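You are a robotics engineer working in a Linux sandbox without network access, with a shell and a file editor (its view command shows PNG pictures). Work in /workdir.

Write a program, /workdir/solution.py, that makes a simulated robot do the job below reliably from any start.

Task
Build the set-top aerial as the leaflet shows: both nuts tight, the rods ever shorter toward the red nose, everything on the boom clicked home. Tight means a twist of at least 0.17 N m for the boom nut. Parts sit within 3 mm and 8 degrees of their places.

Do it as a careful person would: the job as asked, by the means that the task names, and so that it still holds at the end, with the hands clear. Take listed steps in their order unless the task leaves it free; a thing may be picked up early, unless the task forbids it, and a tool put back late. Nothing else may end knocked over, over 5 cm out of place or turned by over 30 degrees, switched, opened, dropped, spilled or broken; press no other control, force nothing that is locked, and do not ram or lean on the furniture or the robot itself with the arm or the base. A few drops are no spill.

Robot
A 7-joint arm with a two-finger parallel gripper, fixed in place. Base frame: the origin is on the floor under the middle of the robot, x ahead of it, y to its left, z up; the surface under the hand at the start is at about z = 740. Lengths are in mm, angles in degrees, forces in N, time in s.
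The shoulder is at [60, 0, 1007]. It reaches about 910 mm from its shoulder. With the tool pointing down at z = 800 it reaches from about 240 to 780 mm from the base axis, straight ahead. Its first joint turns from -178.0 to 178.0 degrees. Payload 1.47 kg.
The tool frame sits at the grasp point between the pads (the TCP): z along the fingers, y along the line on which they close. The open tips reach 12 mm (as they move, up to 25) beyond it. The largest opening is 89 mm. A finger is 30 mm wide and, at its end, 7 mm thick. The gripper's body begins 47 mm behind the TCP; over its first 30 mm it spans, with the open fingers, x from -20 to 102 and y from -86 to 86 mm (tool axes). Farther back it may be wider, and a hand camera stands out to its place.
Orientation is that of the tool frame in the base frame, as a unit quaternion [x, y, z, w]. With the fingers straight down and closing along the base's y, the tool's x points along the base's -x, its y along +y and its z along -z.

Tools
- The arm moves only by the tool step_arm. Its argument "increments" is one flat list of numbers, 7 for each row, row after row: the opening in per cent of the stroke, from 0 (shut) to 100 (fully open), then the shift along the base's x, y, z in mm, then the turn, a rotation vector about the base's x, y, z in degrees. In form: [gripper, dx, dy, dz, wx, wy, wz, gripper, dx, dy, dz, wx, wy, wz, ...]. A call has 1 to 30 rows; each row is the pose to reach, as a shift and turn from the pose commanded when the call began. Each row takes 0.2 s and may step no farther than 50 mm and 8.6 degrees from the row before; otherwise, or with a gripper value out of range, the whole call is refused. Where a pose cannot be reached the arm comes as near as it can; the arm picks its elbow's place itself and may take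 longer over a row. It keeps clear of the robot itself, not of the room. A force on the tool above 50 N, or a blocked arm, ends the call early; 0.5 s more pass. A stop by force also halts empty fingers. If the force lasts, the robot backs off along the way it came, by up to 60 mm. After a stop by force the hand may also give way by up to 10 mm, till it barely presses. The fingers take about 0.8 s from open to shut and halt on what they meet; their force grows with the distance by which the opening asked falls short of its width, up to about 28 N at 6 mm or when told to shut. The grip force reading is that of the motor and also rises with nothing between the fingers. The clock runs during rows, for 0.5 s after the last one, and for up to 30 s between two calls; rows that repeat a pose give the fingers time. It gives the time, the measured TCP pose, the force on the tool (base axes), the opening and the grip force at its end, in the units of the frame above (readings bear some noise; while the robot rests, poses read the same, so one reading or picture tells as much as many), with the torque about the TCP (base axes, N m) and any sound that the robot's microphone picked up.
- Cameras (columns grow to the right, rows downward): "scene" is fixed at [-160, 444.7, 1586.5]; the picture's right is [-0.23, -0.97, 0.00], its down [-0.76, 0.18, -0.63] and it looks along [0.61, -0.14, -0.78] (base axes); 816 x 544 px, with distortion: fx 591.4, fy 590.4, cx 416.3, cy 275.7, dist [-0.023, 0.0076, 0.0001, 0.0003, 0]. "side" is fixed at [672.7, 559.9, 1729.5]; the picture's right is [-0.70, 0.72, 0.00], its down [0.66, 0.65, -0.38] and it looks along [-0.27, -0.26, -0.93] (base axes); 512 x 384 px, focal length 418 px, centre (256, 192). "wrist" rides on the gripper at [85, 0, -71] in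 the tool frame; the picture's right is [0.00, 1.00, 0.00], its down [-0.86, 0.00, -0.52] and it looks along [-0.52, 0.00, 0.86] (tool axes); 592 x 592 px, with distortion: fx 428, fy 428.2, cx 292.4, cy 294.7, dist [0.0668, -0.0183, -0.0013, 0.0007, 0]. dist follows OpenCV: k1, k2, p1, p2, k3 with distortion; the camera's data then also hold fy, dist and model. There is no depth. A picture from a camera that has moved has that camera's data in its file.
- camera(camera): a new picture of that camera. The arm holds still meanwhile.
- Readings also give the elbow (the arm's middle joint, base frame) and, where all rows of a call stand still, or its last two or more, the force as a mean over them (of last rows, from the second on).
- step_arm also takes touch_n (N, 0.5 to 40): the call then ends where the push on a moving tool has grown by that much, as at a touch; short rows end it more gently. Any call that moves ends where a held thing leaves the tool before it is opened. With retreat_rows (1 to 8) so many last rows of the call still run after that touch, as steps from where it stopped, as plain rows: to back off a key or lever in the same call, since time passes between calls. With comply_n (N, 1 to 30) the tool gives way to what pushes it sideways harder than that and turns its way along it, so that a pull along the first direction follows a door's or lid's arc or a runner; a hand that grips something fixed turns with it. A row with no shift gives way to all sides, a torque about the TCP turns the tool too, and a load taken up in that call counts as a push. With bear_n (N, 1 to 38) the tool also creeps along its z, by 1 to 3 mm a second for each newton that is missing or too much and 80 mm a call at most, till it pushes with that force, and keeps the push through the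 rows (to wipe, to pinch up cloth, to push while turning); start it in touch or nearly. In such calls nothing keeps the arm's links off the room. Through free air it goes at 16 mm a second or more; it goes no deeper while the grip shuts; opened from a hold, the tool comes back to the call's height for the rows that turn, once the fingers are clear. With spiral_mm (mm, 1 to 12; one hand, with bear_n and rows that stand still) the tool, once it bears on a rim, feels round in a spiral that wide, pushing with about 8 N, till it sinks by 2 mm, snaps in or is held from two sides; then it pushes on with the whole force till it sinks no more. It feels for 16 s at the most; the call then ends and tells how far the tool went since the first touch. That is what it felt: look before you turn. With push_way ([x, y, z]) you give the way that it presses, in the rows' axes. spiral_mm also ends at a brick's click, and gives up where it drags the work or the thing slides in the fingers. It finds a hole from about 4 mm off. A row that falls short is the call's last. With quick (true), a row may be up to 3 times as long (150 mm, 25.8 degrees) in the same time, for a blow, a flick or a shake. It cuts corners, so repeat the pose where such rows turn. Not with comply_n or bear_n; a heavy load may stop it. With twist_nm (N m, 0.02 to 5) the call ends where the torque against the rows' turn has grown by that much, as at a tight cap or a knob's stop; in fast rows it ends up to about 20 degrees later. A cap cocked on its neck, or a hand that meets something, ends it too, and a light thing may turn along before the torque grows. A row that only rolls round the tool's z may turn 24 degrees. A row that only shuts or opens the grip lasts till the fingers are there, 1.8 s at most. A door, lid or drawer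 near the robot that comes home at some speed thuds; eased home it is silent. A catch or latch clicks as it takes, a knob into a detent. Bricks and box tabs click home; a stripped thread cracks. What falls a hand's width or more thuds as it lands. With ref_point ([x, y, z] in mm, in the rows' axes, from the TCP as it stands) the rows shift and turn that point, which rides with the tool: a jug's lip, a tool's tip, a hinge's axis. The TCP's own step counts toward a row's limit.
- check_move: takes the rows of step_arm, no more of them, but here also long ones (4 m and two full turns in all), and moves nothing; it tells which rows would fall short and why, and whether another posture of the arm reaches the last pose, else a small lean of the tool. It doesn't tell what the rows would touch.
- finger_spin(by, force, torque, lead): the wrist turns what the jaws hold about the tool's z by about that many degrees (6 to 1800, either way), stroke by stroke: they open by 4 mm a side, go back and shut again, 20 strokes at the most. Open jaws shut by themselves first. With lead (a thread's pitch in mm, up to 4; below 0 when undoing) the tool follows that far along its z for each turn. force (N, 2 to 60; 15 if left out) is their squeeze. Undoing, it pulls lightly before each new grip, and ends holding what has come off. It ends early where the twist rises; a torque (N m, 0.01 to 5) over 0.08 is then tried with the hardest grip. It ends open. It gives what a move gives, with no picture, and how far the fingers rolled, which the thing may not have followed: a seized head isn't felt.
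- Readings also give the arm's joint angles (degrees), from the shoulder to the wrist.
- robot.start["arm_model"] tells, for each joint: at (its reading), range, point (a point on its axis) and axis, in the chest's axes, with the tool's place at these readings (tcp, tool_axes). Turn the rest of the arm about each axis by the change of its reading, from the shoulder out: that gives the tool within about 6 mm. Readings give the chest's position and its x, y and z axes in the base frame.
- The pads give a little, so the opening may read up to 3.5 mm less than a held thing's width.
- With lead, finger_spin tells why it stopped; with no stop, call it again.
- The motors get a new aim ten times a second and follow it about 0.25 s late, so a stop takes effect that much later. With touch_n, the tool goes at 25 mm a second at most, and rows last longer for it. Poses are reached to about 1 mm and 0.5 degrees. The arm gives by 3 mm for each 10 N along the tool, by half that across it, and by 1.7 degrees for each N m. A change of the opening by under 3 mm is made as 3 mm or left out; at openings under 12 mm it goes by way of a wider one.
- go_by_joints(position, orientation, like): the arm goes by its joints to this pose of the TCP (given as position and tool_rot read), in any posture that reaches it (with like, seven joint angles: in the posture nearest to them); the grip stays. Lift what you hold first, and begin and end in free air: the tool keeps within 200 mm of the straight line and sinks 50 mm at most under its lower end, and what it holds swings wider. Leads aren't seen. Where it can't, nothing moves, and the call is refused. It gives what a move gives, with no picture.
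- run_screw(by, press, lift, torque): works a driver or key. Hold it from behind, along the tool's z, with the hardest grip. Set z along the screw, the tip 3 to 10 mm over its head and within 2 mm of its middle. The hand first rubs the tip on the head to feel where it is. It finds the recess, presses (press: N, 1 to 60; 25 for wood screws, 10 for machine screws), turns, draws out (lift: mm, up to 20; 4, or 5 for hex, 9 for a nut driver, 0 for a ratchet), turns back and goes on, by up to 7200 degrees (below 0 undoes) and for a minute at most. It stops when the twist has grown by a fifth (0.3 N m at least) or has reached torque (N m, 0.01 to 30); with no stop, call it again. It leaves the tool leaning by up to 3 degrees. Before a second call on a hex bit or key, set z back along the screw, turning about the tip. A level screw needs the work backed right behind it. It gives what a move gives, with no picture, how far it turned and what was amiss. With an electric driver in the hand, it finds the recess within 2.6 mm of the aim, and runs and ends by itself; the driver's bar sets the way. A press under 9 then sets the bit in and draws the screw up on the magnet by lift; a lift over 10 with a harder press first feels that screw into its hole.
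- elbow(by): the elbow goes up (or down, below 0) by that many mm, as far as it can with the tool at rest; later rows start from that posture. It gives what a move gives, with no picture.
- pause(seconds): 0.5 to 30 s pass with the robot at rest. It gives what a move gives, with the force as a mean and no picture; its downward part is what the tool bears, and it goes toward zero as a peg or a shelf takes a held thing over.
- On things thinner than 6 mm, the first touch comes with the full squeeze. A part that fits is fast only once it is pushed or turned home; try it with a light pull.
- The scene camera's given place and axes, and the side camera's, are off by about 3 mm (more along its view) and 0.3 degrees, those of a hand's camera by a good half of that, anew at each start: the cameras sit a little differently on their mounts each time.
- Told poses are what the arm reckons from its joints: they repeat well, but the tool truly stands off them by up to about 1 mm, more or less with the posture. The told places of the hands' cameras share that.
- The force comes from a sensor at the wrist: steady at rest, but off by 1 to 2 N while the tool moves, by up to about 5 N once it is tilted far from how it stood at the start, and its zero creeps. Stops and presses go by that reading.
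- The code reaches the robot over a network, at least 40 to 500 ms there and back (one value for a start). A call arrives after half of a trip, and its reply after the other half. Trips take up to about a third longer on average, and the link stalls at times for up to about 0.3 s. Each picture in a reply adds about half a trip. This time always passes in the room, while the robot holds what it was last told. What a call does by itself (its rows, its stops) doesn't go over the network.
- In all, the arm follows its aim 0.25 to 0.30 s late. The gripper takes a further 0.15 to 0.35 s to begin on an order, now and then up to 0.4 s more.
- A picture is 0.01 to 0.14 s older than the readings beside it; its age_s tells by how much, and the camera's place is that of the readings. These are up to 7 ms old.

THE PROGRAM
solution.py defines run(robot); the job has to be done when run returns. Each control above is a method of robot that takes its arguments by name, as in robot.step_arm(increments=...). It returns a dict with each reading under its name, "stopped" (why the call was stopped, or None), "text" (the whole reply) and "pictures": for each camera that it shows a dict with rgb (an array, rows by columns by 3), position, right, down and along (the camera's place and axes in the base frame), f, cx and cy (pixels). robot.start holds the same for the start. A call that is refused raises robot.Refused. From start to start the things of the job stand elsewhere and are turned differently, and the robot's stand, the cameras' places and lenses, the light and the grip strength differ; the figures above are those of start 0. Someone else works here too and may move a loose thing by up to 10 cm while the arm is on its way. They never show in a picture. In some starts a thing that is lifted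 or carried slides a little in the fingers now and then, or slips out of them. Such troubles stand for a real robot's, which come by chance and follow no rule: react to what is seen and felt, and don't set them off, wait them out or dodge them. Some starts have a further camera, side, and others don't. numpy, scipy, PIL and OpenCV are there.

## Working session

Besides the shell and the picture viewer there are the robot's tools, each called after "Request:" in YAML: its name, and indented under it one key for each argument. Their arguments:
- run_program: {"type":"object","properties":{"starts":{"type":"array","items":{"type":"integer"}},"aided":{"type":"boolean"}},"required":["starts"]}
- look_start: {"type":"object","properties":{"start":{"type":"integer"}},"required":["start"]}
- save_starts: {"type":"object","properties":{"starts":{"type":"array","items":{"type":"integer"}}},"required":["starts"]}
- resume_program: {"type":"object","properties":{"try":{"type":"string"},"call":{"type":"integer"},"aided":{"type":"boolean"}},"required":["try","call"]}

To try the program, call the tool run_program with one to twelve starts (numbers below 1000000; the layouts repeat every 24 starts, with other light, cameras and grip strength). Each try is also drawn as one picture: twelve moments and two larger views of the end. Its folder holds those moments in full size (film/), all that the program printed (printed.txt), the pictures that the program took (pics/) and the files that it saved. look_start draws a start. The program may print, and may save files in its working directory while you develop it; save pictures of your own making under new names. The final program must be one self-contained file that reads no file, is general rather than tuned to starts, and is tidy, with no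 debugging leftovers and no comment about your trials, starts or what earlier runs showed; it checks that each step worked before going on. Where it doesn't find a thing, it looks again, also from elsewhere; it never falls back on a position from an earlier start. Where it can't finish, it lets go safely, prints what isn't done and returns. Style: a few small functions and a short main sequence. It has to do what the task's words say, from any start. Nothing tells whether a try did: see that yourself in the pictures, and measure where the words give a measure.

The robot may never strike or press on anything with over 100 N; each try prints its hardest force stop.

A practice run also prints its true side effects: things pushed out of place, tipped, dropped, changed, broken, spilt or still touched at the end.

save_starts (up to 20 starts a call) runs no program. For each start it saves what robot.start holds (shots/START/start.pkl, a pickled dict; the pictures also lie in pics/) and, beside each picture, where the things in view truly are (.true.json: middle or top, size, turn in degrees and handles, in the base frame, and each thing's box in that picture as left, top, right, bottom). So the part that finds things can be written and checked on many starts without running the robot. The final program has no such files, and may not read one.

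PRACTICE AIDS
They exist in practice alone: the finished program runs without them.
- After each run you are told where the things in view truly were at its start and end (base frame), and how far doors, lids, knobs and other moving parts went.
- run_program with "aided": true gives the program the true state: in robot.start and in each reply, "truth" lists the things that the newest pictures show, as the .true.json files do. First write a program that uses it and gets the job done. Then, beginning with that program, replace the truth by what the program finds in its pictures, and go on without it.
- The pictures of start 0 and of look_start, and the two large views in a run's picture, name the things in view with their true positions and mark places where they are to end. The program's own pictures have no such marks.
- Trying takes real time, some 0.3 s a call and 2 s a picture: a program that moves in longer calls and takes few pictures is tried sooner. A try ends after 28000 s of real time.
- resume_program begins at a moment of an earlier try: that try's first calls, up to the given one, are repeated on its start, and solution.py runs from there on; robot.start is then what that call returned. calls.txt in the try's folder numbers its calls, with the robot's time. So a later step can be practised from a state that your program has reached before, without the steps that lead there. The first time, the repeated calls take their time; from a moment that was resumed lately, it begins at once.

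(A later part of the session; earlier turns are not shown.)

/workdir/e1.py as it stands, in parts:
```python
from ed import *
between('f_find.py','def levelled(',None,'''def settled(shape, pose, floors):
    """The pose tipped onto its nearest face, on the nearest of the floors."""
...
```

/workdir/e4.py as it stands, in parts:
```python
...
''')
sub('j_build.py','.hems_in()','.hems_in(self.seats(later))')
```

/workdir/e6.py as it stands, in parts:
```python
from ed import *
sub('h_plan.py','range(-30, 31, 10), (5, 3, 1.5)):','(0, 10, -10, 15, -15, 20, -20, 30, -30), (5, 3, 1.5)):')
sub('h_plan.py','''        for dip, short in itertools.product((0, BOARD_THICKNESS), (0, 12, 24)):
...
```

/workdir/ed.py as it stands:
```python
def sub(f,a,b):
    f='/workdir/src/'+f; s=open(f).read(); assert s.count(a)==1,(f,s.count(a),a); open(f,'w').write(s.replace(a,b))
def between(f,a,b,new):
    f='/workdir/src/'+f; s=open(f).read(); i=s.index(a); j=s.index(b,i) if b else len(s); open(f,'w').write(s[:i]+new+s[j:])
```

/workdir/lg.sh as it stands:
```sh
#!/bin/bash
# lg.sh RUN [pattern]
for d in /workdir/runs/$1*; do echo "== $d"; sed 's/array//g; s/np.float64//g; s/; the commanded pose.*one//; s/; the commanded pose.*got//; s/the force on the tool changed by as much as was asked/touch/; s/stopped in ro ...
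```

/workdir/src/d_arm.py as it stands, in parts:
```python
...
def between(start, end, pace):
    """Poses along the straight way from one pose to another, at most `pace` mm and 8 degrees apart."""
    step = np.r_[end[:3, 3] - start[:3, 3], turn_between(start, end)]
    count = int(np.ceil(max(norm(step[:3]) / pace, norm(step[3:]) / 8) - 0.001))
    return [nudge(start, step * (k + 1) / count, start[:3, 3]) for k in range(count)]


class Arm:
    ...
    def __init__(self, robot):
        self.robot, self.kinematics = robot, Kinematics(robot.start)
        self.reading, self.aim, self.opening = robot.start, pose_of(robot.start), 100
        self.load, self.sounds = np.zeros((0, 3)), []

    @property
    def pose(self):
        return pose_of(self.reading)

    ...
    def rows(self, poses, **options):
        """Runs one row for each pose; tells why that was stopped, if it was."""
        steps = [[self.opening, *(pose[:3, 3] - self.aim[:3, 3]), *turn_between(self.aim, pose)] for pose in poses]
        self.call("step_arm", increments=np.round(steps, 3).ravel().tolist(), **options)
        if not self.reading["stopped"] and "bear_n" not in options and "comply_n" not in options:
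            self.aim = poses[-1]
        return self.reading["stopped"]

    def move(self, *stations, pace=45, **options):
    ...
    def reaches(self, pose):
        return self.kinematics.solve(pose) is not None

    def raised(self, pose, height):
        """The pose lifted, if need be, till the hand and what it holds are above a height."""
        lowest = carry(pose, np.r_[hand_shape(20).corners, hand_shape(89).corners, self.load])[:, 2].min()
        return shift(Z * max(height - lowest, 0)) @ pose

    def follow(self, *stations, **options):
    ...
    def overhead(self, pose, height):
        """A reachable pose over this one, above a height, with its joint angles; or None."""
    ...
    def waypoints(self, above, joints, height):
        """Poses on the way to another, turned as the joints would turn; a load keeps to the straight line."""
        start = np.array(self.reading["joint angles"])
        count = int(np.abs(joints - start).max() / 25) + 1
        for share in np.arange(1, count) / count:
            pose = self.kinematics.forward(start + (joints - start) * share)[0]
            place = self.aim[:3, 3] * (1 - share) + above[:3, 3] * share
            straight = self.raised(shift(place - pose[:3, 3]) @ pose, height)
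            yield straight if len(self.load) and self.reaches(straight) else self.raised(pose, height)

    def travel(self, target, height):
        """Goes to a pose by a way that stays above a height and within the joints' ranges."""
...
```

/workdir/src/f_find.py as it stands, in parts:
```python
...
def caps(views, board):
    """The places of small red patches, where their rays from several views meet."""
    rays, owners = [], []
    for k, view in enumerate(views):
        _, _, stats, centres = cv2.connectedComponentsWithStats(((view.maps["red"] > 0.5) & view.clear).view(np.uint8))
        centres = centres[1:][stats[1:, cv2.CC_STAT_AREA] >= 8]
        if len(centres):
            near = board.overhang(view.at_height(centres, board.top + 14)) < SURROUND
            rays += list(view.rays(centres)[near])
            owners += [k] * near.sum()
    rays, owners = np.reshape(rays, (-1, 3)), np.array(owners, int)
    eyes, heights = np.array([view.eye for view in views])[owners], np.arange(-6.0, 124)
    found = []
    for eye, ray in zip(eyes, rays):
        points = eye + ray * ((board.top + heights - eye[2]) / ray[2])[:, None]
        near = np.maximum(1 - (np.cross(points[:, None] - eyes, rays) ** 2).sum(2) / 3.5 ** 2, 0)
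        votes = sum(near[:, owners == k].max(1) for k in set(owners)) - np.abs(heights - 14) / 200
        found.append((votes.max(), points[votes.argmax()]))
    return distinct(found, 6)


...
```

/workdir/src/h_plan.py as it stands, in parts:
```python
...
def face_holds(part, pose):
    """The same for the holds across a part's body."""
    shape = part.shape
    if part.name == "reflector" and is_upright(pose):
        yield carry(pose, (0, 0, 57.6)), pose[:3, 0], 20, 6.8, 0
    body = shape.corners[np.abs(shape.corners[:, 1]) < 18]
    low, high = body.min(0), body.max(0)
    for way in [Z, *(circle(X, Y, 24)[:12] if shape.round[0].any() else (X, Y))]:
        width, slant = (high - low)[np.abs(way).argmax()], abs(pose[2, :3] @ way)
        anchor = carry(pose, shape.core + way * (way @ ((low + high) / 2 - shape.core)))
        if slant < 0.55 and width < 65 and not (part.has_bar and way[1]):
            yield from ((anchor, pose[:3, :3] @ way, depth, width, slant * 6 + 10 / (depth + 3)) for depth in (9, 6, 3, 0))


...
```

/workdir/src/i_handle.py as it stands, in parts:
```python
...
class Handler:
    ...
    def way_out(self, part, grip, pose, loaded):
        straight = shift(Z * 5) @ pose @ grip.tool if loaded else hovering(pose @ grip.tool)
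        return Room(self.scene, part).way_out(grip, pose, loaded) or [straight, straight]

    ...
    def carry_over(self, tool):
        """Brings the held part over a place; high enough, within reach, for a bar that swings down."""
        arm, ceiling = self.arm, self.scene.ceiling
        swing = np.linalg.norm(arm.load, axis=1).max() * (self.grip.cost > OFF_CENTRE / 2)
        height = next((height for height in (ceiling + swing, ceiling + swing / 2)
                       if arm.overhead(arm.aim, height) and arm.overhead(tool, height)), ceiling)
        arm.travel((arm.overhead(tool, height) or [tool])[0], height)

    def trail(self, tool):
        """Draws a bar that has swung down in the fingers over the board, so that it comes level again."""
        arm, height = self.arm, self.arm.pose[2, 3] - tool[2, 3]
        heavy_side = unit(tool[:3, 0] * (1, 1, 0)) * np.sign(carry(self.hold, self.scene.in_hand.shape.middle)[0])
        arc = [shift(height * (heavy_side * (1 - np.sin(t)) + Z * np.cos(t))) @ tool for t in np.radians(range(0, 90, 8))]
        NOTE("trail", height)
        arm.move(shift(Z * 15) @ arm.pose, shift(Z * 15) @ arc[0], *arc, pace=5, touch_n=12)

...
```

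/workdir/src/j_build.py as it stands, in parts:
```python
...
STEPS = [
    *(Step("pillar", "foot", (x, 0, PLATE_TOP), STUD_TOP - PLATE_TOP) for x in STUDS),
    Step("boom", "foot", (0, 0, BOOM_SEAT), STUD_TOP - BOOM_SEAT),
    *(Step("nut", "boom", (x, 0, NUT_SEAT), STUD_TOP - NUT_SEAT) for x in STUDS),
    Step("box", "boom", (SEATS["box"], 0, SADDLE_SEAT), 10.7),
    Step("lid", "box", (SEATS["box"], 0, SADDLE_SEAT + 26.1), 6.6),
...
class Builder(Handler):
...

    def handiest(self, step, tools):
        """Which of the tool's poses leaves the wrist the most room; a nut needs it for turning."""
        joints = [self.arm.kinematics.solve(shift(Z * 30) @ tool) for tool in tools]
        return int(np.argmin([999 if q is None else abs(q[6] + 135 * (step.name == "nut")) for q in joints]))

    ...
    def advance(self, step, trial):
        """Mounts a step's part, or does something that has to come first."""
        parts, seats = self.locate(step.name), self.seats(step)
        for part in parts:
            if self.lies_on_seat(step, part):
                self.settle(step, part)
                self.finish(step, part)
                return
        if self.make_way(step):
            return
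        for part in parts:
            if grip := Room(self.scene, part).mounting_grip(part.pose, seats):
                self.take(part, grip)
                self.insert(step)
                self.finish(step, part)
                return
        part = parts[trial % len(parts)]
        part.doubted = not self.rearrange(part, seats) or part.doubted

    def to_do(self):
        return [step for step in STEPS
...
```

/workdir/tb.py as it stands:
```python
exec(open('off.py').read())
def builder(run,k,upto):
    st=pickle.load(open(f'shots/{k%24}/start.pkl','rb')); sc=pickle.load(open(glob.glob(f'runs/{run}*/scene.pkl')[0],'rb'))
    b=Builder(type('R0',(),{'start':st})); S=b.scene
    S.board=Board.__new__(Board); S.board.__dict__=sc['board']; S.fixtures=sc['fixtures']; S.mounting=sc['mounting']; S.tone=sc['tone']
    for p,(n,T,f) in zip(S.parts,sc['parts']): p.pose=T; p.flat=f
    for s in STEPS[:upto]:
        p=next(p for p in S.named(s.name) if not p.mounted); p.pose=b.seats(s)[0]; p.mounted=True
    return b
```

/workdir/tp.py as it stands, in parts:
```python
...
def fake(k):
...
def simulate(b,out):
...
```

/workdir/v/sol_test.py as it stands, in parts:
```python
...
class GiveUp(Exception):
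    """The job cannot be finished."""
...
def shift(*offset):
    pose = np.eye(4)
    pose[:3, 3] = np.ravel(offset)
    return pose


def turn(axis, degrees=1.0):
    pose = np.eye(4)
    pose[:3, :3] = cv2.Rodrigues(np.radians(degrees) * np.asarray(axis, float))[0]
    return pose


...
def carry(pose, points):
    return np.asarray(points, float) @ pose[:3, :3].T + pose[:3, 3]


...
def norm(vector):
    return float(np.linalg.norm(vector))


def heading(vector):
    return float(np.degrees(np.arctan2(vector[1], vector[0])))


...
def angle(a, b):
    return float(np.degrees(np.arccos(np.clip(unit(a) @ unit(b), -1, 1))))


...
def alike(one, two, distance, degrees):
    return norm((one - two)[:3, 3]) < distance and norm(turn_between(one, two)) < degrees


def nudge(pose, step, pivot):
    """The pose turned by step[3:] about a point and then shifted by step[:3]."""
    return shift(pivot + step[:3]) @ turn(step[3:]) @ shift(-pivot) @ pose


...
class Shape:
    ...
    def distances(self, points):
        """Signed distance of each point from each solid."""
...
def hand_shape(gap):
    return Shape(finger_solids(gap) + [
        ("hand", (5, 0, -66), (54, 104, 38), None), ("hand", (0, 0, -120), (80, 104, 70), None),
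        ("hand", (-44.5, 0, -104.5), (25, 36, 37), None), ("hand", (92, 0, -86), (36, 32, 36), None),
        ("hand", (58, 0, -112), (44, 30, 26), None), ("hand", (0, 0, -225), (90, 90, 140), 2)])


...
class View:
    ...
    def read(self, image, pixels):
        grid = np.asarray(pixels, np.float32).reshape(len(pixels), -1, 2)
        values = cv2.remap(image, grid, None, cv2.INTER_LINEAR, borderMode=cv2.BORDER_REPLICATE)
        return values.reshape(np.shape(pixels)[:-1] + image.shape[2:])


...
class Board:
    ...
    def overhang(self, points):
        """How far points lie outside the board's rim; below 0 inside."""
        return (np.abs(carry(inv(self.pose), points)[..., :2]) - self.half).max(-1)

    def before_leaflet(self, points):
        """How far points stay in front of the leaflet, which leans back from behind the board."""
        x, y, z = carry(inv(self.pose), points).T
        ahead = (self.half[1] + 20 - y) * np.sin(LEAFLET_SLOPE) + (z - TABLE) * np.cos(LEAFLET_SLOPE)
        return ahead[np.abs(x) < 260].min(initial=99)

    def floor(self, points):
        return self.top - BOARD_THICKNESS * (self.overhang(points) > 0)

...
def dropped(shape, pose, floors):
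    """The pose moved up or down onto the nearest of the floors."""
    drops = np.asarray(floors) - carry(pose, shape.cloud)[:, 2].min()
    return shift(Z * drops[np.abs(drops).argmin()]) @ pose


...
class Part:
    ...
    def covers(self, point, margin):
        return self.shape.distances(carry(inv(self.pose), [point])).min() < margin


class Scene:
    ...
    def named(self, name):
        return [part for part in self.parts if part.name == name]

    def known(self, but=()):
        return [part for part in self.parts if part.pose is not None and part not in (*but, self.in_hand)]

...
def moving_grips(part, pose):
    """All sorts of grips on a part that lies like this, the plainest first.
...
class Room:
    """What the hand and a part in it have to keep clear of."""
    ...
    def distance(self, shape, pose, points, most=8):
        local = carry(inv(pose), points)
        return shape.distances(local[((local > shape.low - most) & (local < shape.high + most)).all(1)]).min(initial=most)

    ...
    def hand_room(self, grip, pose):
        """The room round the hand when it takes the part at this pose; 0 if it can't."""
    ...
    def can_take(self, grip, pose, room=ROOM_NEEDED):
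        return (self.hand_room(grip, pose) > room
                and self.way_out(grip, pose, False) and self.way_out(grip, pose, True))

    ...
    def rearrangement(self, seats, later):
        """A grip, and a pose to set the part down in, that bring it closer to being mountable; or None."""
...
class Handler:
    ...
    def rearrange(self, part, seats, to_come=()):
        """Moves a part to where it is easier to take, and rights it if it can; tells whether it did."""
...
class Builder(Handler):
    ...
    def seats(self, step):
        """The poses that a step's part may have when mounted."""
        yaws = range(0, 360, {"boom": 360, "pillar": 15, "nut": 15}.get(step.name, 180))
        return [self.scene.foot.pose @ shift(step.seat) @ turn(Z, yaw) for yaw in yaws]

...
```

Request:
resume_program:
  try: "020_start75"
  call: 693
  aided: true

```text
start 75: the program ran to its end; ended at 1664 s after 14 calls; force stops 0; side effects: ae rod5 is still touched; picture: runs/023_start75/film.png
truly, at the start (base frame, mm): aerial boom middle [367.0, 294.0, 763.0], turned -45.0 degrees; boom pillar middle [319.0, 504.0, 768.0], turned -118.0 degrees; boom pillar middle [331.0, 446.0, 768.0], turned -59.0 degrees; boom nut middle [423.0, 185.0, 754.0], turned -59.0 degrees; boom nut middle [516.0, 234.0, 754.0], turned -45.0 degrees; aerial rod middle [647.0, 209.0, 760.0], turned -45.0 degrees; aerial rod middle [306.0, 550.0, 760.0], turned -45.0 degrees; aerial rod middle [726.0, 123.0, 754.0], turned -32.0 degrees; aerial rod middle [252.0, 603.0, 760.0], turned -45.0 degrees; aerial rod middle [620.0, 236.0, 760.0], turned -45.0 degrees; aerial rod middle [160.0, 589.0, 757.0], turned 147.0 degrees; aerial rod middle [279.0, 576.0,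 760.0], turned -45.0 degrees; aerial rod middle [674.0, 182.0, 760.0], turned -45.0 degrees; twin-rod reflector middle [514.0, 499.0, 779.0], turned 50.0 degrees; terminal box middle [377.0, 543.0, 760.0], turned 114.0 degrees; terminal box lid middle [612.0, 292.0, 755.0], turned -38.0 degrees
truly, at the end (base frame, mm): aerial boom middle [472.0, 398.0, 809.0], turned -45.0 degrees; boom pillar middle [392.0, 478.0, 782.0], turned -134.0 degrees; boom pillar middle [548.0, 321.0, 782.0], turned -102.0 degrees; boom nut middle [548.0, 320.0, 822.0], turned 74.0 degrees; boom nut middle [392.0, 478.0, 822.0], turned -2.0 degrees; aerial rod middle [414.0, 458.0, 818.0], turned -45.0 degrees; aerial rod middle [436.0, 435.0, 818.0], turned -45.0 degrees; aerial rod middle [459.0, 412.0, 818.0], turned -45.0 degrees; aerial rod middle [481.0, 389.0, 818.0], turned 135.0 degrees; aerial rod middle [503.0, 366.0, 818.0], turned -45.0 degrees; aerial rod middle [145.0, 549.0, 992.0], turned 169.0 degrees; aerial rod middle [279.0, 577.0, 760.0], turned -45.0 degrees; aerial rod middle [674.0, 182.0, 760.0], turned -45.0 degrees; twin-rod reflector middle [348.0, 524.0, 837.0], turned 134.0 degrees; terminal box middle [370.0, 502.0, 822.0], turned 135.0 degrees; terminal box lid middle [370.0, 502.0, 839.0], turned 134.0 degrees
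```

```bash
cd /workdir; ./lg.sh 023 . 250 | grep -v "^ <"
```

```text
== /workdir/runs/023_start75
[1635|0] rearrange rod 160 u-357 v-59 z9 tilt90 > 8 lean 30 52 (6.8, 19.8) [-19. -34. 29.] [-304. -105. 751.]
 rows 1 [502.1 366.7 909.8] [0.2 0.1 -0.1] [0. -0.1 -0. ] [46.7, 22.0, -8.1, 98.3, 3.4, 58.6, -7.3] [] []
 rows 20 [285.3 589.2 915.8] [0.3 0.3 0.5] [-0.2 0.2 -0.5] [66.9, 45.5, 15.8, 60.5, -28.3, 87.2, -96.6] [] []
 rows 8 [142.5 637.4 920.5] [0.8 0.5 0.3] [-0.2 -0.4 -0.1] [84.9, 57.2, 20.5, 41.9, -42.0, 100.8, -145.2] [] []
 rows 3 [142.5 637.4 812.1] [-0.3 0.3 0.8] [0.1 0.3 0.1] [81.9, 60.1, 20.7, 54.4, -42.8, 87.5, -138.1] [] []
[1647|6] sight rod 160 0.65 [1.31 0.77 0. ] [0. -0. 0.02]
 rows 2 [152.7 633.7 794.8] [0. 0.4 -0.8] [0. 0.1 0.1] [80.5, 60.3, 20.5, 57.3, -43.3, 84.7, -137.4] [] []
 rows 5 [161.6 629.1 777.5] [-0.5 -0.3 -0.4] [0. 0.1 0.1] [79.3, 60.2, 20.3, 60.2, -43.8, 82.1, -136.5] [] []
 rows 3 [161.6 629.1 777.5] [-0.6 -0.2 -0.3] [0. 0.1 0.1] [79.3, 60.2, 20.3, 60.2, -43.8, 82.1, -136.5] [] []
[1653|9] gripped rod 160 6.7 6.8 [-0.6 -0.2 -0.3]
 rows 1 [161.6 629.1 782.5] [-0.6 -0.4 -0.5] [0. 0.1 0.1] [79.2, 59.7, 20.4, 60.3, -43.7, 82.4, -136.7] [] []
 rows 5 [161.6 629.1 807.5] [-0.4 0.3 -0.2] [0. 0.1 0.1] [79.2, 57.7, 20.8, 59.8, -43.2, 84.6, -137.8] [] []
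 rows 6 [156.5 597.5 1037.1] [-0.7 -0.6 -0.1] [0.1 0.1 -0. ] [82.3, 44.5, 22.2, 45.4, -40.9, 108.6, -149.8] [] []
 rows 20 [139.6 542.6 1094.2] [7.1 24.6 -17.1] [-24.1 25.8 46. ] [93.9, 53.9, 7.1, 22.6, -40.0, 124.9, -97.1] ['out of reach, approached as far as the arm can'] ['out of reach, approached as far as the arm can: row 11 (row 11: the arm is stretched; s
 rows 12 [125.8 510.3 1050.2] [8.1 24.8 -17.2] [-32.3 25.7 40.5] [103.3, 44.4, -7.1, 52.8, -36.6, 117.8, -17.1] [] []
Traceback (most recent call last):
 File "<string>", line 15, in run
 File "<string>", line 9, in run
 File "/workdir/src/i_handle.py", line 114, in rearrange
 self.set_down(pose)
 ~~~~~~~~~~~~~^^^^^^
 File "/workdir/src/i_handle.py", line 89, in set_down
 self.carry_over(shift(Z * 30) @ aside)
 ~~~~~~~~~~~~~~~^^^^^^^^^^^^^^^^^^^^^^^
 File "/workdir/src/i_handle.py", line 74, in carry_over
 arm.travel((arm.overhead(tool, height) or [tool])[0], height)
 ~~~~~~~~~~^^^^^^^^^^^^^^^^^^^^^^^^^^^^^^^^^^^^^^^^^^^^^^^^^^^
 File "/workdir/src/d_arm.py", line 174, in travel
 self.follow(target)
 ~~~~~~~~~~~^^^^^^^^
 File "/workdir/src/d_arm.py", line 141, in follow
 raise Setback("the hand was stopped on its way")
<run_path>.Setback: the hand was stopped on its way
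```

```bash
cd /workdir; python3 - <<'E'
from ed import *
d='d_arm.py'
sub(d,'''        if not self.reading["stopped"] and "bear_n" not in options and "comply_n" not in options:
            self.aim = poses[-1]
        return self.reading["stopped"]
''','''        if "out of reach" in self.reading["text"]:
            return None if alike(self.pose, poses[-1], 3, 2) else "out of reach"
        if not self.reading["stopped"] and "bear_n" not in options:
            self.aim = poses[-1]
        return self.reading["stopped"]
''')
sub(d,'''        self.load, self.sounds = np.zeros((0, 3)), []
''','''        self.load, self.swing, self.sounds = np.zeros((0, 3)), 0, []
''')
sub(d,'''        """The pose lifted, if need be, till the hand and what it holds are above a height."""
        lowest = carry(pose, np.r_[hand_shape(20).corners, hand_shape(89).corners, self.load])[:, 2].min()
        return shift(Z * max(height - lowest, 0)) @ pose
''','''        """The pose lifted, if need be, till the hand and what it holds, even swung down, are above a height."""
        lowest = carry(pose, np.r_[hand_shape(20).corners, hand_shape(89).corners, self.load])[:, 2].min()
        return shift(Z * max(height - min(lowest, pose[2, 3] - self.swing), 0)) @ pose
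''')
sub(d,'''            straight = self.raised(shift(place - pose[:3, 3]) @ pose, height)
            yield straight if len(self.load) and self.reaches(straight) else self.raised(pose, height)
''','''            straight = len(self.load) and self.overhead(shift(place - pose[:3, 3]) @ pose, height)
            yield (straight or self.overhead(pose, height) or [self.raised(pose, height)])[0]
''')
i='i_handle.py'
between(i,'''        swing = np.linalg.norm(arm.load''','''    def trail(''','''        length = np.linalg.norm(arm.load, axis=1).max() * (self.grip.cost > OFF_CENTRE / 2)
        try:
            for arm.swing in (length, length / 2, 0):
                if (above := arm.overhead(tool, ceiling)) and arm.overhead(arm.aim, ceiling):
                    break
            arm.travel(above[0] if above else tool, ceiling)
        finally:
            arm.swing = 0

''')
sub('f_find.py','np.arange(-6.0, 124)','np.arange(-6.0, 200)')
E
cat > t12.py <<'E'
exec(open('tb.py').read())
b=builder('020_start87',87,11); S=b.scene
p=S.named('rod 200')[0]; q=S.named('rod 180')[0]
print([ (x.name,x.mounted) for x in S.parts])
R=Room(S,p); print(p.pose.round(2), norm((p.place-b.arm.kinematics.shoulder)[:2]))
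print(len(moving_grips(p,p.pose)),len(R.grips))
ok=[g for g in R.grips if R.hand_room(g,p.pose)>ROOM_NEEDED]; print('room',len(ok))
ok2=[g for g in ok if R.can_take(g,p.pose)]; print('take',len(ok2))
for g in ok[:200:5]: print(g.tool[:3,3].round(),round(angle((p.pose@g.tool)[:3,2],-Z)),g[1:],round(R.hand_room(g,p.pose),1),bool(R.way_out(g,p.pose,False)),bool(R.way_out(g,p.pose,True)))
t=time.time(); print(R.rearrangement(b.seats(STEPS[11]),Room(S,p)),time.time()-t)
E
OPENBLAS_NUM_THREADS=1 python3 t12.py | cut -c1-200
```

```text
[('foot', True), ('boom', True), ('reflector', True), ('rod 260', True), ('rod 240', True), ('rod 220', True), ('rod 200', False), ('rod 180', False), ('rod 160', False), ('rod 140', False), ('rod 120
[[-0.0000e+00  7.4000e-01  6.7000e-01  1.3047e+02]
 [-0.0000e+00  6.7000e-01 -7.4000e-01  7.4669e+02]
 [-1.0000e+00 -0.0000e+00  0.0000e+00  7.4933e+02]
 [ 0.0000e+00  0.0000e+00  0.0000e+00  1.0000e+00]] 738.3702744660782
7920 136
room 0
take 0
None 4.1401731967926025
```

```bash
cd /workdir; python3 - <<'E'
from ed import *
h='h_plan.py'
sub(h,'''            yield from ((anchor, pose[:3, :3] @ way, depth, width, slant * 6 + 10 / (depth + 3)) for depth in (9, 6, 3, 0))
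''','''            yield from ((anchor, pose[:3, :3] @ way, depth, width, slant * 6 + 0.8 + (9 - depth) ** 2 / 30)
                        for depth in (9, 6, 3, 0, -2, -4) if anchor[2] - depth < top - 3)
''')
sub(h,'''    low, high = body.min(0), body.max(0)
''','''    low, high = body.min(0), body.max(0)
    top = pose[2, :3] @ shape.core + np.abs(pose[2, :3]) @ shape.halves[0] + pose[2, 3]
''')
E
OPENBLAS_NUM_THREADS=1 python3 t12.py | cut -c1-200; cat tp.py
```

```text
[('foot', True), ('boom', True), ('reflector', True), ('rod 260', True), ('rod 240', True), ('rod 220', True), ('rod 200', False), ('rod 180', False), ('rod 160', False), ('rod 140', False), ('rod 120
[[-0.0000e+00  7.4000e-01  6.7000e-01  1.3047e+02]
 [-0.0000e+00  6.7000e-01 -7.4000e-01  7.4669e+02]
 [-1.0000e+00 -0.0000e+00  0.0000e+00  7.4933e+02]
 [ 0.0000e+00  0.0000e+00  0.0000e+00  1.0000e+00]] 738.3702744660782
7992 148
room 0
take 0
None 5.005846977233887
exec(open('off.py').read())
# offline planning of the whole build on the true layouts
def fake(k):
    st=pickle.load(open(f'shots/{k}/start.pkl','rb'))
    class R: start=st
    b=Builder(R); S=b.scene; T=truth(k)
    B=Board.__new__(Board); B.top=748; B.half=np.array([360,163.])
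    slots={'rod 260':258,'rod 240':-222,'rod 220':334,'rod 200':-298,'rod 180':220,'rod 160':-336,'rod 140':-260,'rod 120':296}
    U=unit(np.array([1.,-1,0])); V=unit(np.array([1.,1,0]))
    c=np.median([np.array(t['centre'])-U*slots[t['nm']]-V*27 for t in T if t['nm'] in slots],0)
    B.pose=shift(c[0],c[1],0)@turn(Z,-45); S.board=B
    area=B.area(0); loc=carry(inv(B.pose),area)
    vb=carry(inv(B.pose),next(t['centre'] for t in T if t['nm']=='boom'))[1]
    S.fixtures=np.r_[area[(np.abs(np.abs(loc[...,0])-128)<6)&(np.abs(loc[...,1]-vb)<23)]+Z*8,area[B.overhang(area)>-2.5]]
    S.named('foot')[0].pose=B.pose@shift(0,27,748)
    for t in T:
        p=next(p for p in S.named(t['nm']) if p.pose is None)
        p.pose=shift(t['centre'])@turn(Z,t['yaw'])@turn(Y,t['tilt']*SIGN)@shift(-p.shape.middle)
        if p.name!='boom':
            p.pose=shift(Z*(t['foot_top_z'][0] if t['tilt'] in(0,90) else p.cloud[:,2].min())-Z*p.cloud[:,2].min())@p.pose
    return b
SIGN=-1 if '-m' in sys.argv else 1
def simulate(b,out):
    S=b.scene; st={}
    def take(part,grip): st.update(part=part,grip=grip,t=time.time())
    def set_down(pose):
        p,g=st['part'],st['grip']; a=(p.pose@g.tool)[:3,2]; c=(pose@g.tool)[:3,2]
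        out.append(f"{p.name}{'*' if g.width<10 else ''} {angle(p.pose[:3,2],Z):.0f}>{angle(pose[:3,2],Z):.0f} L{angle(a,-Z):.0f}>{angle(c,-Z):.0f} @{carry(inv(S.board.pose),pose[:3,3])[:2].round().astype(int)}")
        p.pose=settled(p.shape,pose,[748])
    def finish(step,part):
        part.pose=b.seats(step)[0]; part.mounted=True
        if step.name=='boom': out.append('BOOM')
        if st['grip'].cost>1: out.append(f"{part.name}:c{st['grip'].cost:.0f}")
    b.take=take; b.set_down=set_down; b.insert=lambda s:None; b.finish=finish
    def locate(name):
        if any(p.doubted for p in S.parts):
            p=next(p for p in S.parts if p.doubted); raise GiveUp(f'FAIL {p.name} tilt {angle(p.pose[:3,2],Z):.0f} at {carry(inv(S.board.pose),p.place).round()}')
        return [p for p in S.named(name) if not p.mounted]
    b.locate=locate
    try: b.build()
    except GiveUp as e: out.append(str(e))
if __name__=='__main__':
  for k in [int(a) for a in sys.argv[1:] if a[0]!='-']:
    out=[]; t=time.time(); simulate(fake(k),out)
    print(k,f'{time.time()-t:.0f}s',' | '.join(out),flush=True)
```

```bash
cd /workdir; cat >> t12.py <<'E'
print(carry(inv(S.board.pose),carry(p.pose,[[0,-100,17.7],[0,0,17.7],[0,100,17.7],[0,0,0],[0,0,24.5]])).round(1))
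seen=set()
for g in R.grips:
    tool=p.pose@g.tool; key=(tuple(g.tool[:3,3].round()),round(angle(tool[:3,2],-Z)))
    if key in seen or g.gap-g.width>5: continue
    seen.add(key)
    print(g.tool[:3,3].round(),round(angle(tool[:3,2],-Z)),round(g.width),'own',round(R.distance(hand_shape(g.gap),g.tool,p.shape.cloud),1),round(R.distance(hand_shape(g.width),g.tool,p.shape.cloud),1),'others',round(R.distance(hand_shape(g.gap),tool,R.points),1),b.arm.reaches(tool))
E
OPENBLAS_NUM_THREADS=1 python3 t12.py | tail -n +10| cut -c1-200
```

```text
[[-371.6  -20.9  749.3]
 [-367.5   79.   749.3]
 [-363.3  178.9  749.3]
 [-385.2   79.8  749.3]
 [-360.7   78.7  749.3]]
[-27.  -0.  12.] 0 24 own 2.2 -0.0 others -3.7 False
[-29.  -0.  12.] 0 24 own 2.2 -0.0 others -3.7 False
[-21. -34.  10.] 20 7 own 2.3 0.0 others 0.9 False
[-21. -46.  10.] 20 7 own 2.3 0.0 others 1.1 False
[-22.  82.  18.] 15 7 own 2.4 0.2 others -2.6 False
[-21. -70.  10.] 20 7 own 2.3 0.0 others 1.4 False
[-23. -34.  12.] 15 7 own 2.3 0.0 others 1.8 False
[-23.  83.  18.] 15 7 own 2.4 0.2 others -1.0 False
[-22. -34.  10.] 20 7 own 2.3 0.0 others 2.4 False
[-23. -46.  12.] 15 7 own 2.3 0.0 others 1.9 False
[-21. -86.  10.] 20 7 own 2.3 0.0 others 1.6 False
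[-22. -46.  10.] 20 7 own 2.3 0.0 others 2.6 False
[-23.  83.  22.] 18 7 own 2.3 0.0 others -2.5 False
[-23.  83.  14.] 18 7 own 2.3 0.0 others 0.2 False
[-23. -70.  12.] 15 7 own 2.3 0.0 others 2.1 False
[-22. -70.  10.] 20 7 own 2.3 0.0 others 2.9 False
[-23.  89.  18.] 30 7 own 2.4 0.2 others -0.3 False
[-23. -86.  12.] 15 7 own 2.3 0.0 others 2.3 False
[-25.  83.  18.] 15 7 own 2.4 0.2 others 0.5 False
[-22. -86.  10.] 20 7 own 2.3 0.0 others 3.1 False
[-25.  83.  22.] 18 7 own 2.3 0.0 others -1.2 False
[-25.  83.  13.] 18 7 own 2.3 0.0 others 1.7 False
[-22.  95.  18.] 45 7 own 2.4 0.2 others 0.3 False
[-24.  83.  24.] 21 7 own 2.3 0.0 others -2.0 False
[-24.  83.  11.] 21 7 own 2.3 0.0 others 2.3 False
[-25.  90.  18.] 30 7 own 2.4 0.2 others 1.2 False
[-24.  90.  22.] 31 7 own 2.3 0.0 others -0.3 False
[-24.  90.  13.] 31 7 own 2.3 0.0 others 2.3 False
[-23.  96.  18.] 45 7 own 2.4 0.2 others 1.7 False
```

```bash
cd /workdir; python3 - <<'E'
from ed import *
h='h_plan.py'
sub(h,'for depth in (9, 6, 3, 0, -2, -4) if anchor[2] - depth < top - 3)','for depth in (9, 6, 3, 0, -3, -5.5) if anchor[2] - depth < top - 3)')
j='j_build.py'
sub(j,'''        part = parts[trial % len(parts)]
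        part.doubted = not self.rearrange(part, seats) or part.doubted
''','''        part = parts[trial % len(parts)]
        if not (self.rearrange(part, seats) or self.clear_round(part)):
            part.doubted = True
''')
sub(j,'''    def handiest(self''','''    def clear_round(self, part):
        """Moves a loose neighbour away from a part that can't be taken; tells whether there was one."""
        gaps = {other: cKDTree(part.cloud).query(other.cloud)[0].min()
                for other in self.scene.known([part]) if not other.mounted}
        return any(self.rearrange(other, self.seats(next(step for step in STEPS if step.name == other.name)))
                   for other in sorted(gaps, key=gaps.get) if gaps[other] < 22)

    def handiest(self''')
E
sed -i 's/-V\*27 for t/-V*17 for t/' tp.py
cat > t13.py <<'E'
exec(open('tb.py').read()); exec(open('tp.py').read().split("exec(open('off.py').read())")[1].split("if __name__")[0])
b=builder(sys.argv[1],int(sys.argv[2]),0); out=[]; t=time.time(); simulate(b,out); print(f'{time.time()-t:.0f}s',' | '.join(out))
E
export OPENBLAS_NUM_THREADS=1; python3 t13.py 020_start87 87 & python3 t13.py 019_start87 87; wait
```

```text
26s rod 180 0>0 L0>0 @[-338 -141] | BOOM | rod 240 0>0 L30>30 @[  -2 -105] | rod 160* 90>15 L20>55 @[ 186 -107] | rod 200 90>90 L15>15 @[ 259 -114] | rod 200* 90>8 L33>54 @[ 272 -106] | rod 140* 90>15 L20>55 @[-306 -107]
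26s rod 180 0>0 L0>0 @[-338 -141] | BOOM | rod 240 0>0 L30>30 @[  -2 -105] | rod 160* 90>15 L20>55 @[ 186 -107] | rod 200 90>90 L15>15 @[ 259 -114] | rod 200* 90>8 L33>54 @[ 272 -106] | rod 140* 90>15 L20>55 @[-306 -107]
```

```bash
cd /workdir; cat > mc.py <<'E'
exec(open('tp.py').read().split("if __name__")[0])
import signal
def perturb(b,rng):
    S=b.scene; d=shift(*rng.normal(0,1.2,2),0)
    S.board.pose=d@S.board.pose; S.fixtures=carry(d,S.fixtures)
    for p in S.parts: p.pose=nudge(p.pose,np.r_[rng.normal(0,0.7,2),0,0,0,rng.normal(0,0.7)],p.place)
def staged(k,n,rng):
    b=fake(k); perturb(b,rng); S=b.scene
    for s in STEPS[:n]:
        p=next(p for p in S.named(s.name) if not p.mounted); p.pose=b.seats(s)[0]; p.mounted=True
    return b
def drop(b,step,rng):
    S=b.scene; p=next(p for p in S.named(step.name) if not p.mounted); a=p.place; c=b.seats(step)[0][:3,3]
    for _ in range(500):
        xy=a+(c-a)*rng.uniform()+np.r_[rng.normal(0,45,2),0]
        rolls=[turn(Y,r) for r in (0,90,-90,180)]+([] if p.has_bar or p.name=='boom' else [turn(X,90)])
        if p.name=='reflector': rolls=rolls[:3]
        if p.name=='boom': rolls=[rolls[0],rolls[0],rolls[1],rolls[3]]
        T=shift(xy)@turn(Z,rng.uniform(0,360))@rolls[rng.integers(len(rolls))]@shift(-p.shape.core)
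        for fl in (740,748,762):
            T=dropped(p.shape,T,[fl]); pts=carry(T,p.shape.cloud); loc=carry(inv(S.board.pose),pts)
            if loc[:,1].min()<-230 or carry(inv(S.board.pose),carry(T,p.shape.core))[1]<-180 or S.board.before_leaflet(pts)<0: break
            if (pts[:,2]<S.board.floor(pts)-.1).any(): continue
            if any(o.shape.distances(carry(inv(o.pose),pts)).min()<-0.1 for o in S.known([p])): continue
            if fl==762 and not S.foot.covers(carry(T,p.shape.core)*(1,1,0)+Z*755,-3): break
            if fl==748 and S.board.overhang(carry(T,p.shape.core))>0: break
            if len(S.fixtures) and p.shape.distances(carry(inv(T),S.fixtures[S.fixtures[:,2]>750])).min()<0: break
            p.pose=T; return p
class Done(Exception): pass
def case(seed):
    rng=np.random.default_rng(seed); k=int(rng.integers(24)); n=int(rng.integers(len(STEPS)))
    b=staged(k,n,rng); p=drop(b,STEPS[n],rng); return k,n,b,p
def alarm(*a): raise GiveUp('TIMEOUT')
if __name__=='__main__':
  signal.signal(signal.SIGALRM,alarm)
  mode=sys.argv[1]
  for seed in [int(a) for a in sys.argv[2:]]:
    out=[]; t=time.time(); signal.alarm(240)
    if mode=='p':
        b=fake(seed%24); perturb(b,np.random.default_rng(seed)); head=f'L{seed%24}'
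    else:
        k,n,b,p=case(seed); q=carry(inv(b.scene.board.pose),p.place)
        head=f"L{k} n{n} {p.name} tilt{angle(p.pose[:3,2],Z):.0f} u{q[0]:.0f} v{q[1]:.0f} z{q[2]:.0f} yaw{heading(p.pose[:3,1])+45:.0f}"
        b.make_way=lambda s:False; b.to_do=lambda: [] if p.mounted else [STEPS[n]]
        for o in b.scene.named(p.name):
            if o is not p and not o.mounted: o.pose=None
        b.scene.parts=[o for o in b.scene.parts if o.pose is not None]
    simulate(b,out); signal.alarm(0)
    print(seed,head,f'{time.time()-t:.0f}s',' | '.join(out),flush=True)
E
export OPENBLAS_NUM_THREADS=1; timeout 560 python3 mc.py d $(seq 0 2 199) > v/mc0.txt 2>&1 & timeout 560 python3 mc.py d $(seq 1 2 199) > v/mc1.txt 2>&1; wait; cat v/mc0.txt v/mc1.txt | wc -l; cat v/mc0.txt v/mc1.txt | grep -E "FAIL|TIMEOUT|could not|Error" | sed 's/  */ /g; s/\[ /[/g' | cut -c1-220
```

```text
24
2 L20 n4 nut tilt180 u109 v144 z752 yaw51 54s nut 180>180 L0>0 @[-50 -105] | nut 180>180 L0>0 @[-50 -105] | nut 180>180 L0>0 @[-50 -105] | nut 180>180 L0>0 @[-50 -105] | nut 180>180 L0>0 @[-50 -105] | nut 180>180 L0>0 @[
16 L12 n9 rod 240 tilt0 u-85 v3 z780 yaw19 139s FAIL rod 240 tilt 0 at [-85. 3. 780.]
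20 L21 n4 nut tilt90 u73 v10 z774 yaw110 25s FAIL nut tilt 90 at [73. 10. 774.]
26 L20 n7 reflector tilt0 u-82 v11 z782 yaw94 240s TIMEOUT
30 L2 n3 nut tilt90 u-61 v9 z774 yaw5 26s FAIL nut tilt 90 at [-61. 9. 774.]
32 L21 n2 boom tilt90 u28 v-6 z958 yaw67 4s boom 90>172 L30>52 @[193 -118] | boom 180>180 L0>0 @[-170 -103] | boom 180>180 L0>0 @[-170 -103] | boom 180>180 L0>0 @[-170 -103] | boom 180>180 L0>0 @[-170 -103] | boom 180>18
36 L9 n2 boom tilt90 u7 v-113 z944 yaw-115 6s boom 90>172 L30>52 @[-51 -108] | boom 180>180 L0>0 @[-292 -140] | boom 180>180 L0>0 @[-292 -140] | boom 180>180 L0>0 @[-292 -140] | boom 180>180 L0>0 @[-292 -140] | boom 180>
1 L11 n8 rod 260 tilt90 u168 v12 z757 yaw91 240s TIMEOUT
9 L10 n13 rod 160 tilt0 u-48 v53 z780 yaw162 104s FAIL rod 160 tilt 0 at [-48. 53. 780.]
```

```bash
cd /workdir; ./lg.sh 020 "SETBACK|trail|strayed|pop| slid |aerial" 130 | cut -c1-130; ./lg.sh 01[6-9] "SETBACK.*(left the tool|slipped)" 100 | grep -v "^==" | wc -l;  cat v/mc0.txt v/mc1.txt | grep -vE "FAIL|TIMEOUT|could not|Error" | sed 's/  */ /g; s/\[ /[/g' | cut -c1-170
```

```text
== /workdir/runs/020_start75
[840|275] SETBACK lid the hand was stopped on its way row 4: the held thing left the tool
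[950|339] hold reflector slid (0.73, ([-0.29, -0.2 , -0.02]), ([-0., 0., 0.])) (0.85, ([0.45, -0.23, -1.74]), ([-0. , 1.6, 0.1]))
[1022|390] SETBACK rod 240 the hand was stopped on its way row 4: the held thing left the tool
[1329|526] SETBACK rod 220 the hand was stopped on its way row 3: the held thing left the tool
[1664|707] SETBACK rod 160 the hand was stopped on its way None
== /workdir/runs/020_start78
[224|86] hold boom slid (0.71, ([0.32, 0.11, 0.02]), ([0. , 0.1, -0. ])) (0.9, ([-0.21, 0.16, -1.15]), ([0. , 0.6, 0. ]))
 <415 step_arm> pop [455.2, 343.9, 850.6] [-0.4, 0.5, 0.3] [-0.1, -0.05, 0.0] 18.1 
[1173|418] done rod 160 ['snap', 'pop', 'snap']
[1173|418] SETBACK rod 160 something has come unclipped None
 <428 step_arm> pop [431.8, 365.6, 850.2] [-0.41, 0.63, -0.22] [-0.11, -0.06, -0.01] 20.8 
[1193|430] done rod 180 ['pop']
[1193|430] SETBACK rod 180 something has come unclipped None
 <437 step_arm> pop [409.6, 388.8, 850.0] [-0.21, 0.64, -0.13] [-0.11, -0.04, 0.0] 18.1 
== /workdir/runs/020_start79
[818|275] hold reflector slid (0.72, ([0.54, -0.17, -0.01]), ([-0., 0., 0.])) (0.9, ([2.02, -0.16, -0.08]), ([-0. , 3.1, 0.1]))
[1014|402] SETBACK rod 200 the hand was stopped on its way row 3: the held thing left the tool
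== /workdir/runs/020_start81
 <541 step_arm> pop [485.6, 382.4, 848.7] [2.2, -0.3, -0.5] [0.0, 0.0, 0.0] 18.1 
[1166|544] done rod 120 ['snap', 'pop', 'snap']
[1166|544] SETBACK rod 120 something has come unclipped None
[1176|552] SETBACK rod 140 the fingers met something None
 <587 step_arm> pop [510.4, 406.7, 843.1] [1.35, -0.73, -0.35] [-0.04, 0.0, 0.06] 6.8 
 <589 step_arm> pop [509.8, 407.2, 873.8] [0.0, 0.0, -0.4] [-0.01, 0.0, 0.0] 6.8 
 <605 step_arm> pop [502.7, 430.2, 847.3] [0.6, -0.4, -0.6] [0.08, 0.1, 0.01] 6.8 
== /workdir/runs/020_start83
[780|235] SETBACK lid the lid is not where it should be None
== /workdir/runs/020_start85
[822|293] SETBACK rod 260 the hand was stopped on its way row 4: the held thing left the tool
== /workdir/runs/020_start86
[893|316] hold rod 240 slid (0.59, ([0.52, -0.09, -0.03]), ([0. , 0. , 0.1])) (0.73, ([1.27, -0.14, -1.04]), ([-0. , -0.7, 0.2]))
== /workdir/runs/020_start87
[146|54] SETBACK pillar the hand was stopped on its way row 2: the held thing left the tool
[336|142] SETBACK pillar it slipped out of the fingers row 13: the held thing left the tool
== /workdir/runs/020_start88
[244|104] hold boom slid (0.69, ([-0.03, 0.01, 0. ]), ([0., -0., 0.])) (0.96, ([-0.03, 0.01, -1.38]), ([-0. , -0.5, 0.2]))
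[950|353] hold rod 220 slid (0.59, ([-0.11, 0.02, -0.04]), ([0. , -0.1, 0.1])) (0.78, ([0.48, 0. , 2.54]), ([0. , 0.1, 0.1]))
 <362 step_arm> pop [493.4, 377.0, 852.5] [0.5, -0.9, -0.5] [0.12, 0.06, 0.02] 18.0 
[965|365] done rod 220 ['snap', 'pop', 'snap']
[965|365] SETBACK rod 220 something has come unclipped None
== /workdir/runs/020_start91
 <556 step_arm> pop [604.0, 333.6, 848.7] [2.0, -1.5, -0.1] [0.01, -0.14, 0.01] 18.0 
[1343|559] done rod 140 ['snap', 'pop', 'snap']
[1343|559] SETBACK rod 140 something has come unclipped None
[1353|567] SETBACK rod 140 the fingers met something None
 <583 step_arm> pop [579.6, 295.6, 871.5] [-0.6, -0.3, -0.5] [0.04, -0.03, -0.01] 6.8 
4
0 L20 n10 rod 220 tilt90 u103 v59 z771 yaw133 7s rod 220* 90>15 L20>55 @[60 -85]
4 L17 n15 rod 120 tilt90 u320 v2 z757 yaw-70 1s rod 120* 90>15 L15>60 @[-304 -109]
6 L10 n8 rod 260 tilt0 u-67 v-36 z766 yaw-62 0s 
8 L17 n5 box tilt90 u-169 v-1 z760 yaw-5 2s box 90>90 L15>15 @[95 -81] | box 90>0 L30>60 @[70 -81]
10 L18 n15 rod 120 tilt0 u212 v-88 z766 yaw-63 0s 
12 L14 n4 nut tilt90 u128 v115 z760 yaw43 2s nut 90>90 L0>0 @[197 -101] | nut 90>8 L45>37 @[191 -105]
14 L3 n13 rod 160 tilt180 u-218 v-106 z755 yaw134 2s rod 160* 180>114 L15>51 @[342 -143] | rod 160* 90>8 L30>52 @[204 -106]
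18 L21 n6 lid tilt90 u15 v-34 z760 yaw114 1s lid 90>90 L30>30 @[-59 -88] | lid 90>8 L45>37 @[-51 -93]
22 L18 n5 box tilt90 u-131 v7 z779 yaw-7 2s box 90>90 L30>30 @[-38 -84] | box 90>0 L30>60 @[-50 -105]
24 L9 n5 box tilt90 u-176 v-21 z760 yaw224 4s box 90>90 L0>0 @[-29 -117] | box 90>0 L30>60 @[-50 -105]
28 L15 n13 rod 160 tilt90 u-349 v125 z757 yaw17 1s rod 160* 90>8 L30>52 @[204 -104]
34 L1 n0 pillar tilt90 u-266 v-98 z758 yaw132 1s pillar 90>0 L30>60 @[166 -57]
3 L19 n1 pillar tilt90 u-192 v-84 z758 yaw-4 1s pillar 90>8 L21>67 @[168 -58]
5 L16 n12 rod 180 tilt90 u80 v42 z771 yaw221 52s rod 180* 90>15 L36>60 @[300 -109]
7 L22 n10 rod 220 tilt180 u214 v13 z755 yaw90 3s rod 220* 180>114 L15>51 @[342 -143] | rod 220* 90>8 L30>52 @[204 -106]
```

```bash
cd /workdir; ./lg.sh 020_start78 . 150 | sed -n '/|40[5-9]\]/,/|46[0-9]\]/p' | grep -v "sight\|miss" | head -60;  ./lg.sh 020_start81 . 150 | sed -n '/|53[0-9]\]/,$p' | grep -v "sight boom\|miss" | head -70
```

```text
[1156|408] hold rod 160 firm (0.65, ([-0.8 , 0.33, 0.01]), ([0. , -0.1, 0. ])) (0.66, ([-0.96, 0.32, 0.23]), ([0. , -0.3, 0. ]))
[1162|410] lowered 0.9 [0.43 0.1 ] [-0.4 0.8 0.6]
 <414 step_arm> snap [455.3, 343.9, 850.8] [-2.5, -2.1, 16.9] [-0.21, 0.12, -0.01] 18.1 
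[1168|414] pressed ['snap'] [-2.4 -3. 17.1] [455.3 343.9 850.8]
 <415 step_arm> pop [455.2, 343.9, 850.6] [-0.4, 0.5, 0.3] [-0.1, -0.05, 0.0] 18.1 
[1170|415] home rod 160 [0.14 0.38 0.62]
 <416 step_arm> snap [455.2, 343.9, 850.7] [-0.34, 0.51, -0.03] [-0.11, -0.06, 0.0] 20.8 
[1173|418] done rod 160 ['snap', 'pop', 'snap']
[1173|418] SETBACK rod 160 something has come unclipped None
[1185|425] gripped rod 180 18.1 18 [-0.4 0.1 -0.1]
[1187|426] pull True [1.21 0.9 -2.58] 0.0
 <428 step_arm> pop [431.8, 365.6, 850.2] [-0.41, 0.63, -0.22] [-0.11, -0.06, -0.01] 20.8 
[1193|430] done rod 180 ['pop']
[1193|430] SETBACK rod 180 something has come unclipped None
 <437 step_arm> pop [409.6, 388.8, 850.0] [-0.21, 0.64, -0.13] [-0.11, -0.04, 0.0] 18.1 
[1205|437] gripped rod 200 18.1 18 [-0.1 0.4 -0.5]
[1209|440] pull False [-0.09 -0.04 -0.27] 3.3999999999999773
[1215|445] hold rod 200 firm (0.63, ([0.47, 0.13, 0.05]), ([0., 0., 0.])) (0.66, ([0.05, 0.23, 0.6 ]), ([0. , -0.2, -0.1]))
[1220|447] lowered 1.3 [0.43 -0.27] [-0.2 0.8 0.6]
 <451 step_arm> snap [409.5, 388.5, 850.1] [-1.5, -1.3, 16.8] [-0.29, 0.09, -0.02] 18.1 
[1226|451] pressed ['snap'] [-1.1 -1.9 17.2] [409.5 388.5 850.1]
[1228|452] home rod 200 [0.01 0.16 -0.05]
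[1232|455] done rod 200 ['snap']
[1243|462] gripped rod 180 18.1 18 [-0.4 -0.2 -0. ]
[1153|533] hold rod 120 firm (0.47, ([0.21, 0.01, -0.08]), ([0. , -0.1, -0. ])) (0.58, ([0.35, -0. , -0.86]), ([0. , -0.7, -0.1]))
[1158|536] lowered 1.1 [0.2 0.39] [1. -0.1 0.9]
 <540 step_arm> snap [486.1, 382.3, 848.9] [-1.7, -2.2, 15.9] [-0.11, 0.03, 0.01] 18.1 
[1162|540] pressed ['snap'] [-2.4 -2.4 16.3] [486.1 382.3 848.9]
 <541 step_arm> pop [485.6, 382.4, 848.7] [2.2, -0.3, -0.5] [0.0, 0.0, 0.0] 18.1 
[1163|541] home rod 120 [-0.22 0.11 0.38]
 <542 step_arm> snap [485.0, 382.5, 848.1] [1.11, -0.34, -0.48] [-0.02, 0.08, 0.01] 20.8 
[1166|544] sight rod 120 0.74 [-0.39 -0.06 -0.37] [-0.09 0.19 -0.06]
[1166|544] done rod 120 ['snap', 'pop', 'snap']
[1166|544] SETBACK rod 120 something has come unclipped None
[1170|548] sight rod 140 0.71 [-0.16 0.19 0. ] [-0. 0. 0.02]
[1176|552] SETBACK rod 140 the fingers met something None
[1196|560] detect rod 140 0 False NONE
[1238|580] detect rod 140 0.37 False u140 v29 z75 tilt180
[1238|580] rearrange rod 120 u172 v28 z75 tilt0 > 0 lean 0 0 (6.8, 19.8) [0. 34. 38.] [-254. -105. 748.]
[1250|584] sight rod 120 0.7 [-0.31 -0.61 -0.19] [0.09 0.06 0.06]
 <587 step_arm> pop [510.4, 406.7, 843.1] [1.35, -0.73, -0.35] [-0.04, 0.0, 0.06] 6.8 
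[1255|587] gripped rod 120 6.8 6.8 [0.5 -0.4 0. ]
 <588 step_arm> snap [509.8, 405.9, 843.8] [3.6, -1.1, -7.2] [0.18, -0.09, 0.02] 6.8 
 <589 step_arm> pop [509.8, 407.2, 873.8] [0.0, 0.0, -0.4] [-0.01, 0.0, 0.0] 6.8 
[1276|595] set down rod 120 [0.3 0.4 0.7] row 4: touch
[1280|597] rearrange rod 140 u140 v29 z75 tilt180 > 102 lean 30 48 (6.8, 19.8) [-11. 46. -1.] [241. -150. 762.]
[1288|601] sight rod 140 0.59 [-1.1 -1.11 0.05] [-0.34 0.1 -0.31]
[1293|604] gripped rod 140 6.8 6.8 [0.4 -0.4 -0.5]
 <605 step_arm> pop [502.7, 430.2, 847.3] [0.6, -0.4, -0.6] [0.08, 0.1, 0.01] 6.8 
[1315|613] set down rod 140 [-0. -0.4 1.6] row 3: touch
[1344|625] detect rod 140 0.57 True u226 v-143 z9 tilt90
[1344|625] rearrange rod 140 u226 v-143 z9 tilt90 > 8 lean 30 52 (6.8, 19.8) [-19. -46. 29.] [204. -104. 750.]
[1349|628] sight rod 140 0.58 [-0.88 0.04 0. ] [0. 0. -0.71]
[1354|631] gripped rod 140 6.8 6.8 [-0.2 0.8 0.2]
[1376|639] set down rod 140 [-0.1 0.2 -0.6] row 5: touch
[1407|653] detect rod 140 0.67 True u203 v-105 z18 tilt0
[1413|656] sight rod 140 0.73 [0.18 -0.01 0. ] [0. -0. -0.03]
[1418|659] gripped rod 140 18.1 18 [-0.4 -0.2 0.1]
[1430|667] hold rod 140 firm (0.53, ([-0.07, 0.21, -0.06]), ([-0. , -0.1, -0. ])) (0.58, ([-0.41, 0.21, 0.22]), ([-0. , -0.6, -0.1]))
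[1434|669] lowered 1.0 [-0.06 0.52] [1.1 -1. 0.5]
 <673 step_arm> snap [463.4, 405.0, 849.6] [-1.0, -4.0, 16.6] [-0.09, 0.24, 0.02] 18.1 
[1438|673] pressed ['snap'] [-1.4 -3.7 16.8] [463.4 405. 849.6]
[1439|674] home rod 140 [-0.34 0.95 0.52]
[1442|677] sight rod 140 0.69 [0.12 -0.39 -0.27] [-0.01 0.44 -0.04]
[1442|677] done rod 140 ['snap']
[1450|682] sight rod 120 0.69 [-0.14 0.53 0. ] [-0. 0. 0.59]
[1456|685] gripped rod 120 18.1 18 [-0.5 0.4 -0.2]
[1463|691] hold rod 120 firm (0.54, ([0.21, -0.06, -0.03]), ([0. , -0.1, -0. ])) (0.57, ([0.7 , -0.08, -0.75]), ([0., 0., -0.]))
[1468|694] lowered 2.5 [0.11 0.31] [0.6 -0.3 -0.4]
 <699 step_arm> snap [485.7, 381.7, 849.6] [-1.6, -3.2, 17.9] [-0.16, 0.14, 0.01] 18.1 
[1474|699] pressed ['snap'] [-2.2 -3.1 18.1] [485.7 381.7 849.6]
[1475|700] home rod 120 [-0.32 0.31 0.26]
[1478|703] sight rod 120 0.71 [-0.15 0.13 -0.07] [-0.06 0.03 0.22]
[1478|703] done rod 120 ['snap']
real 981.6098530292511
```

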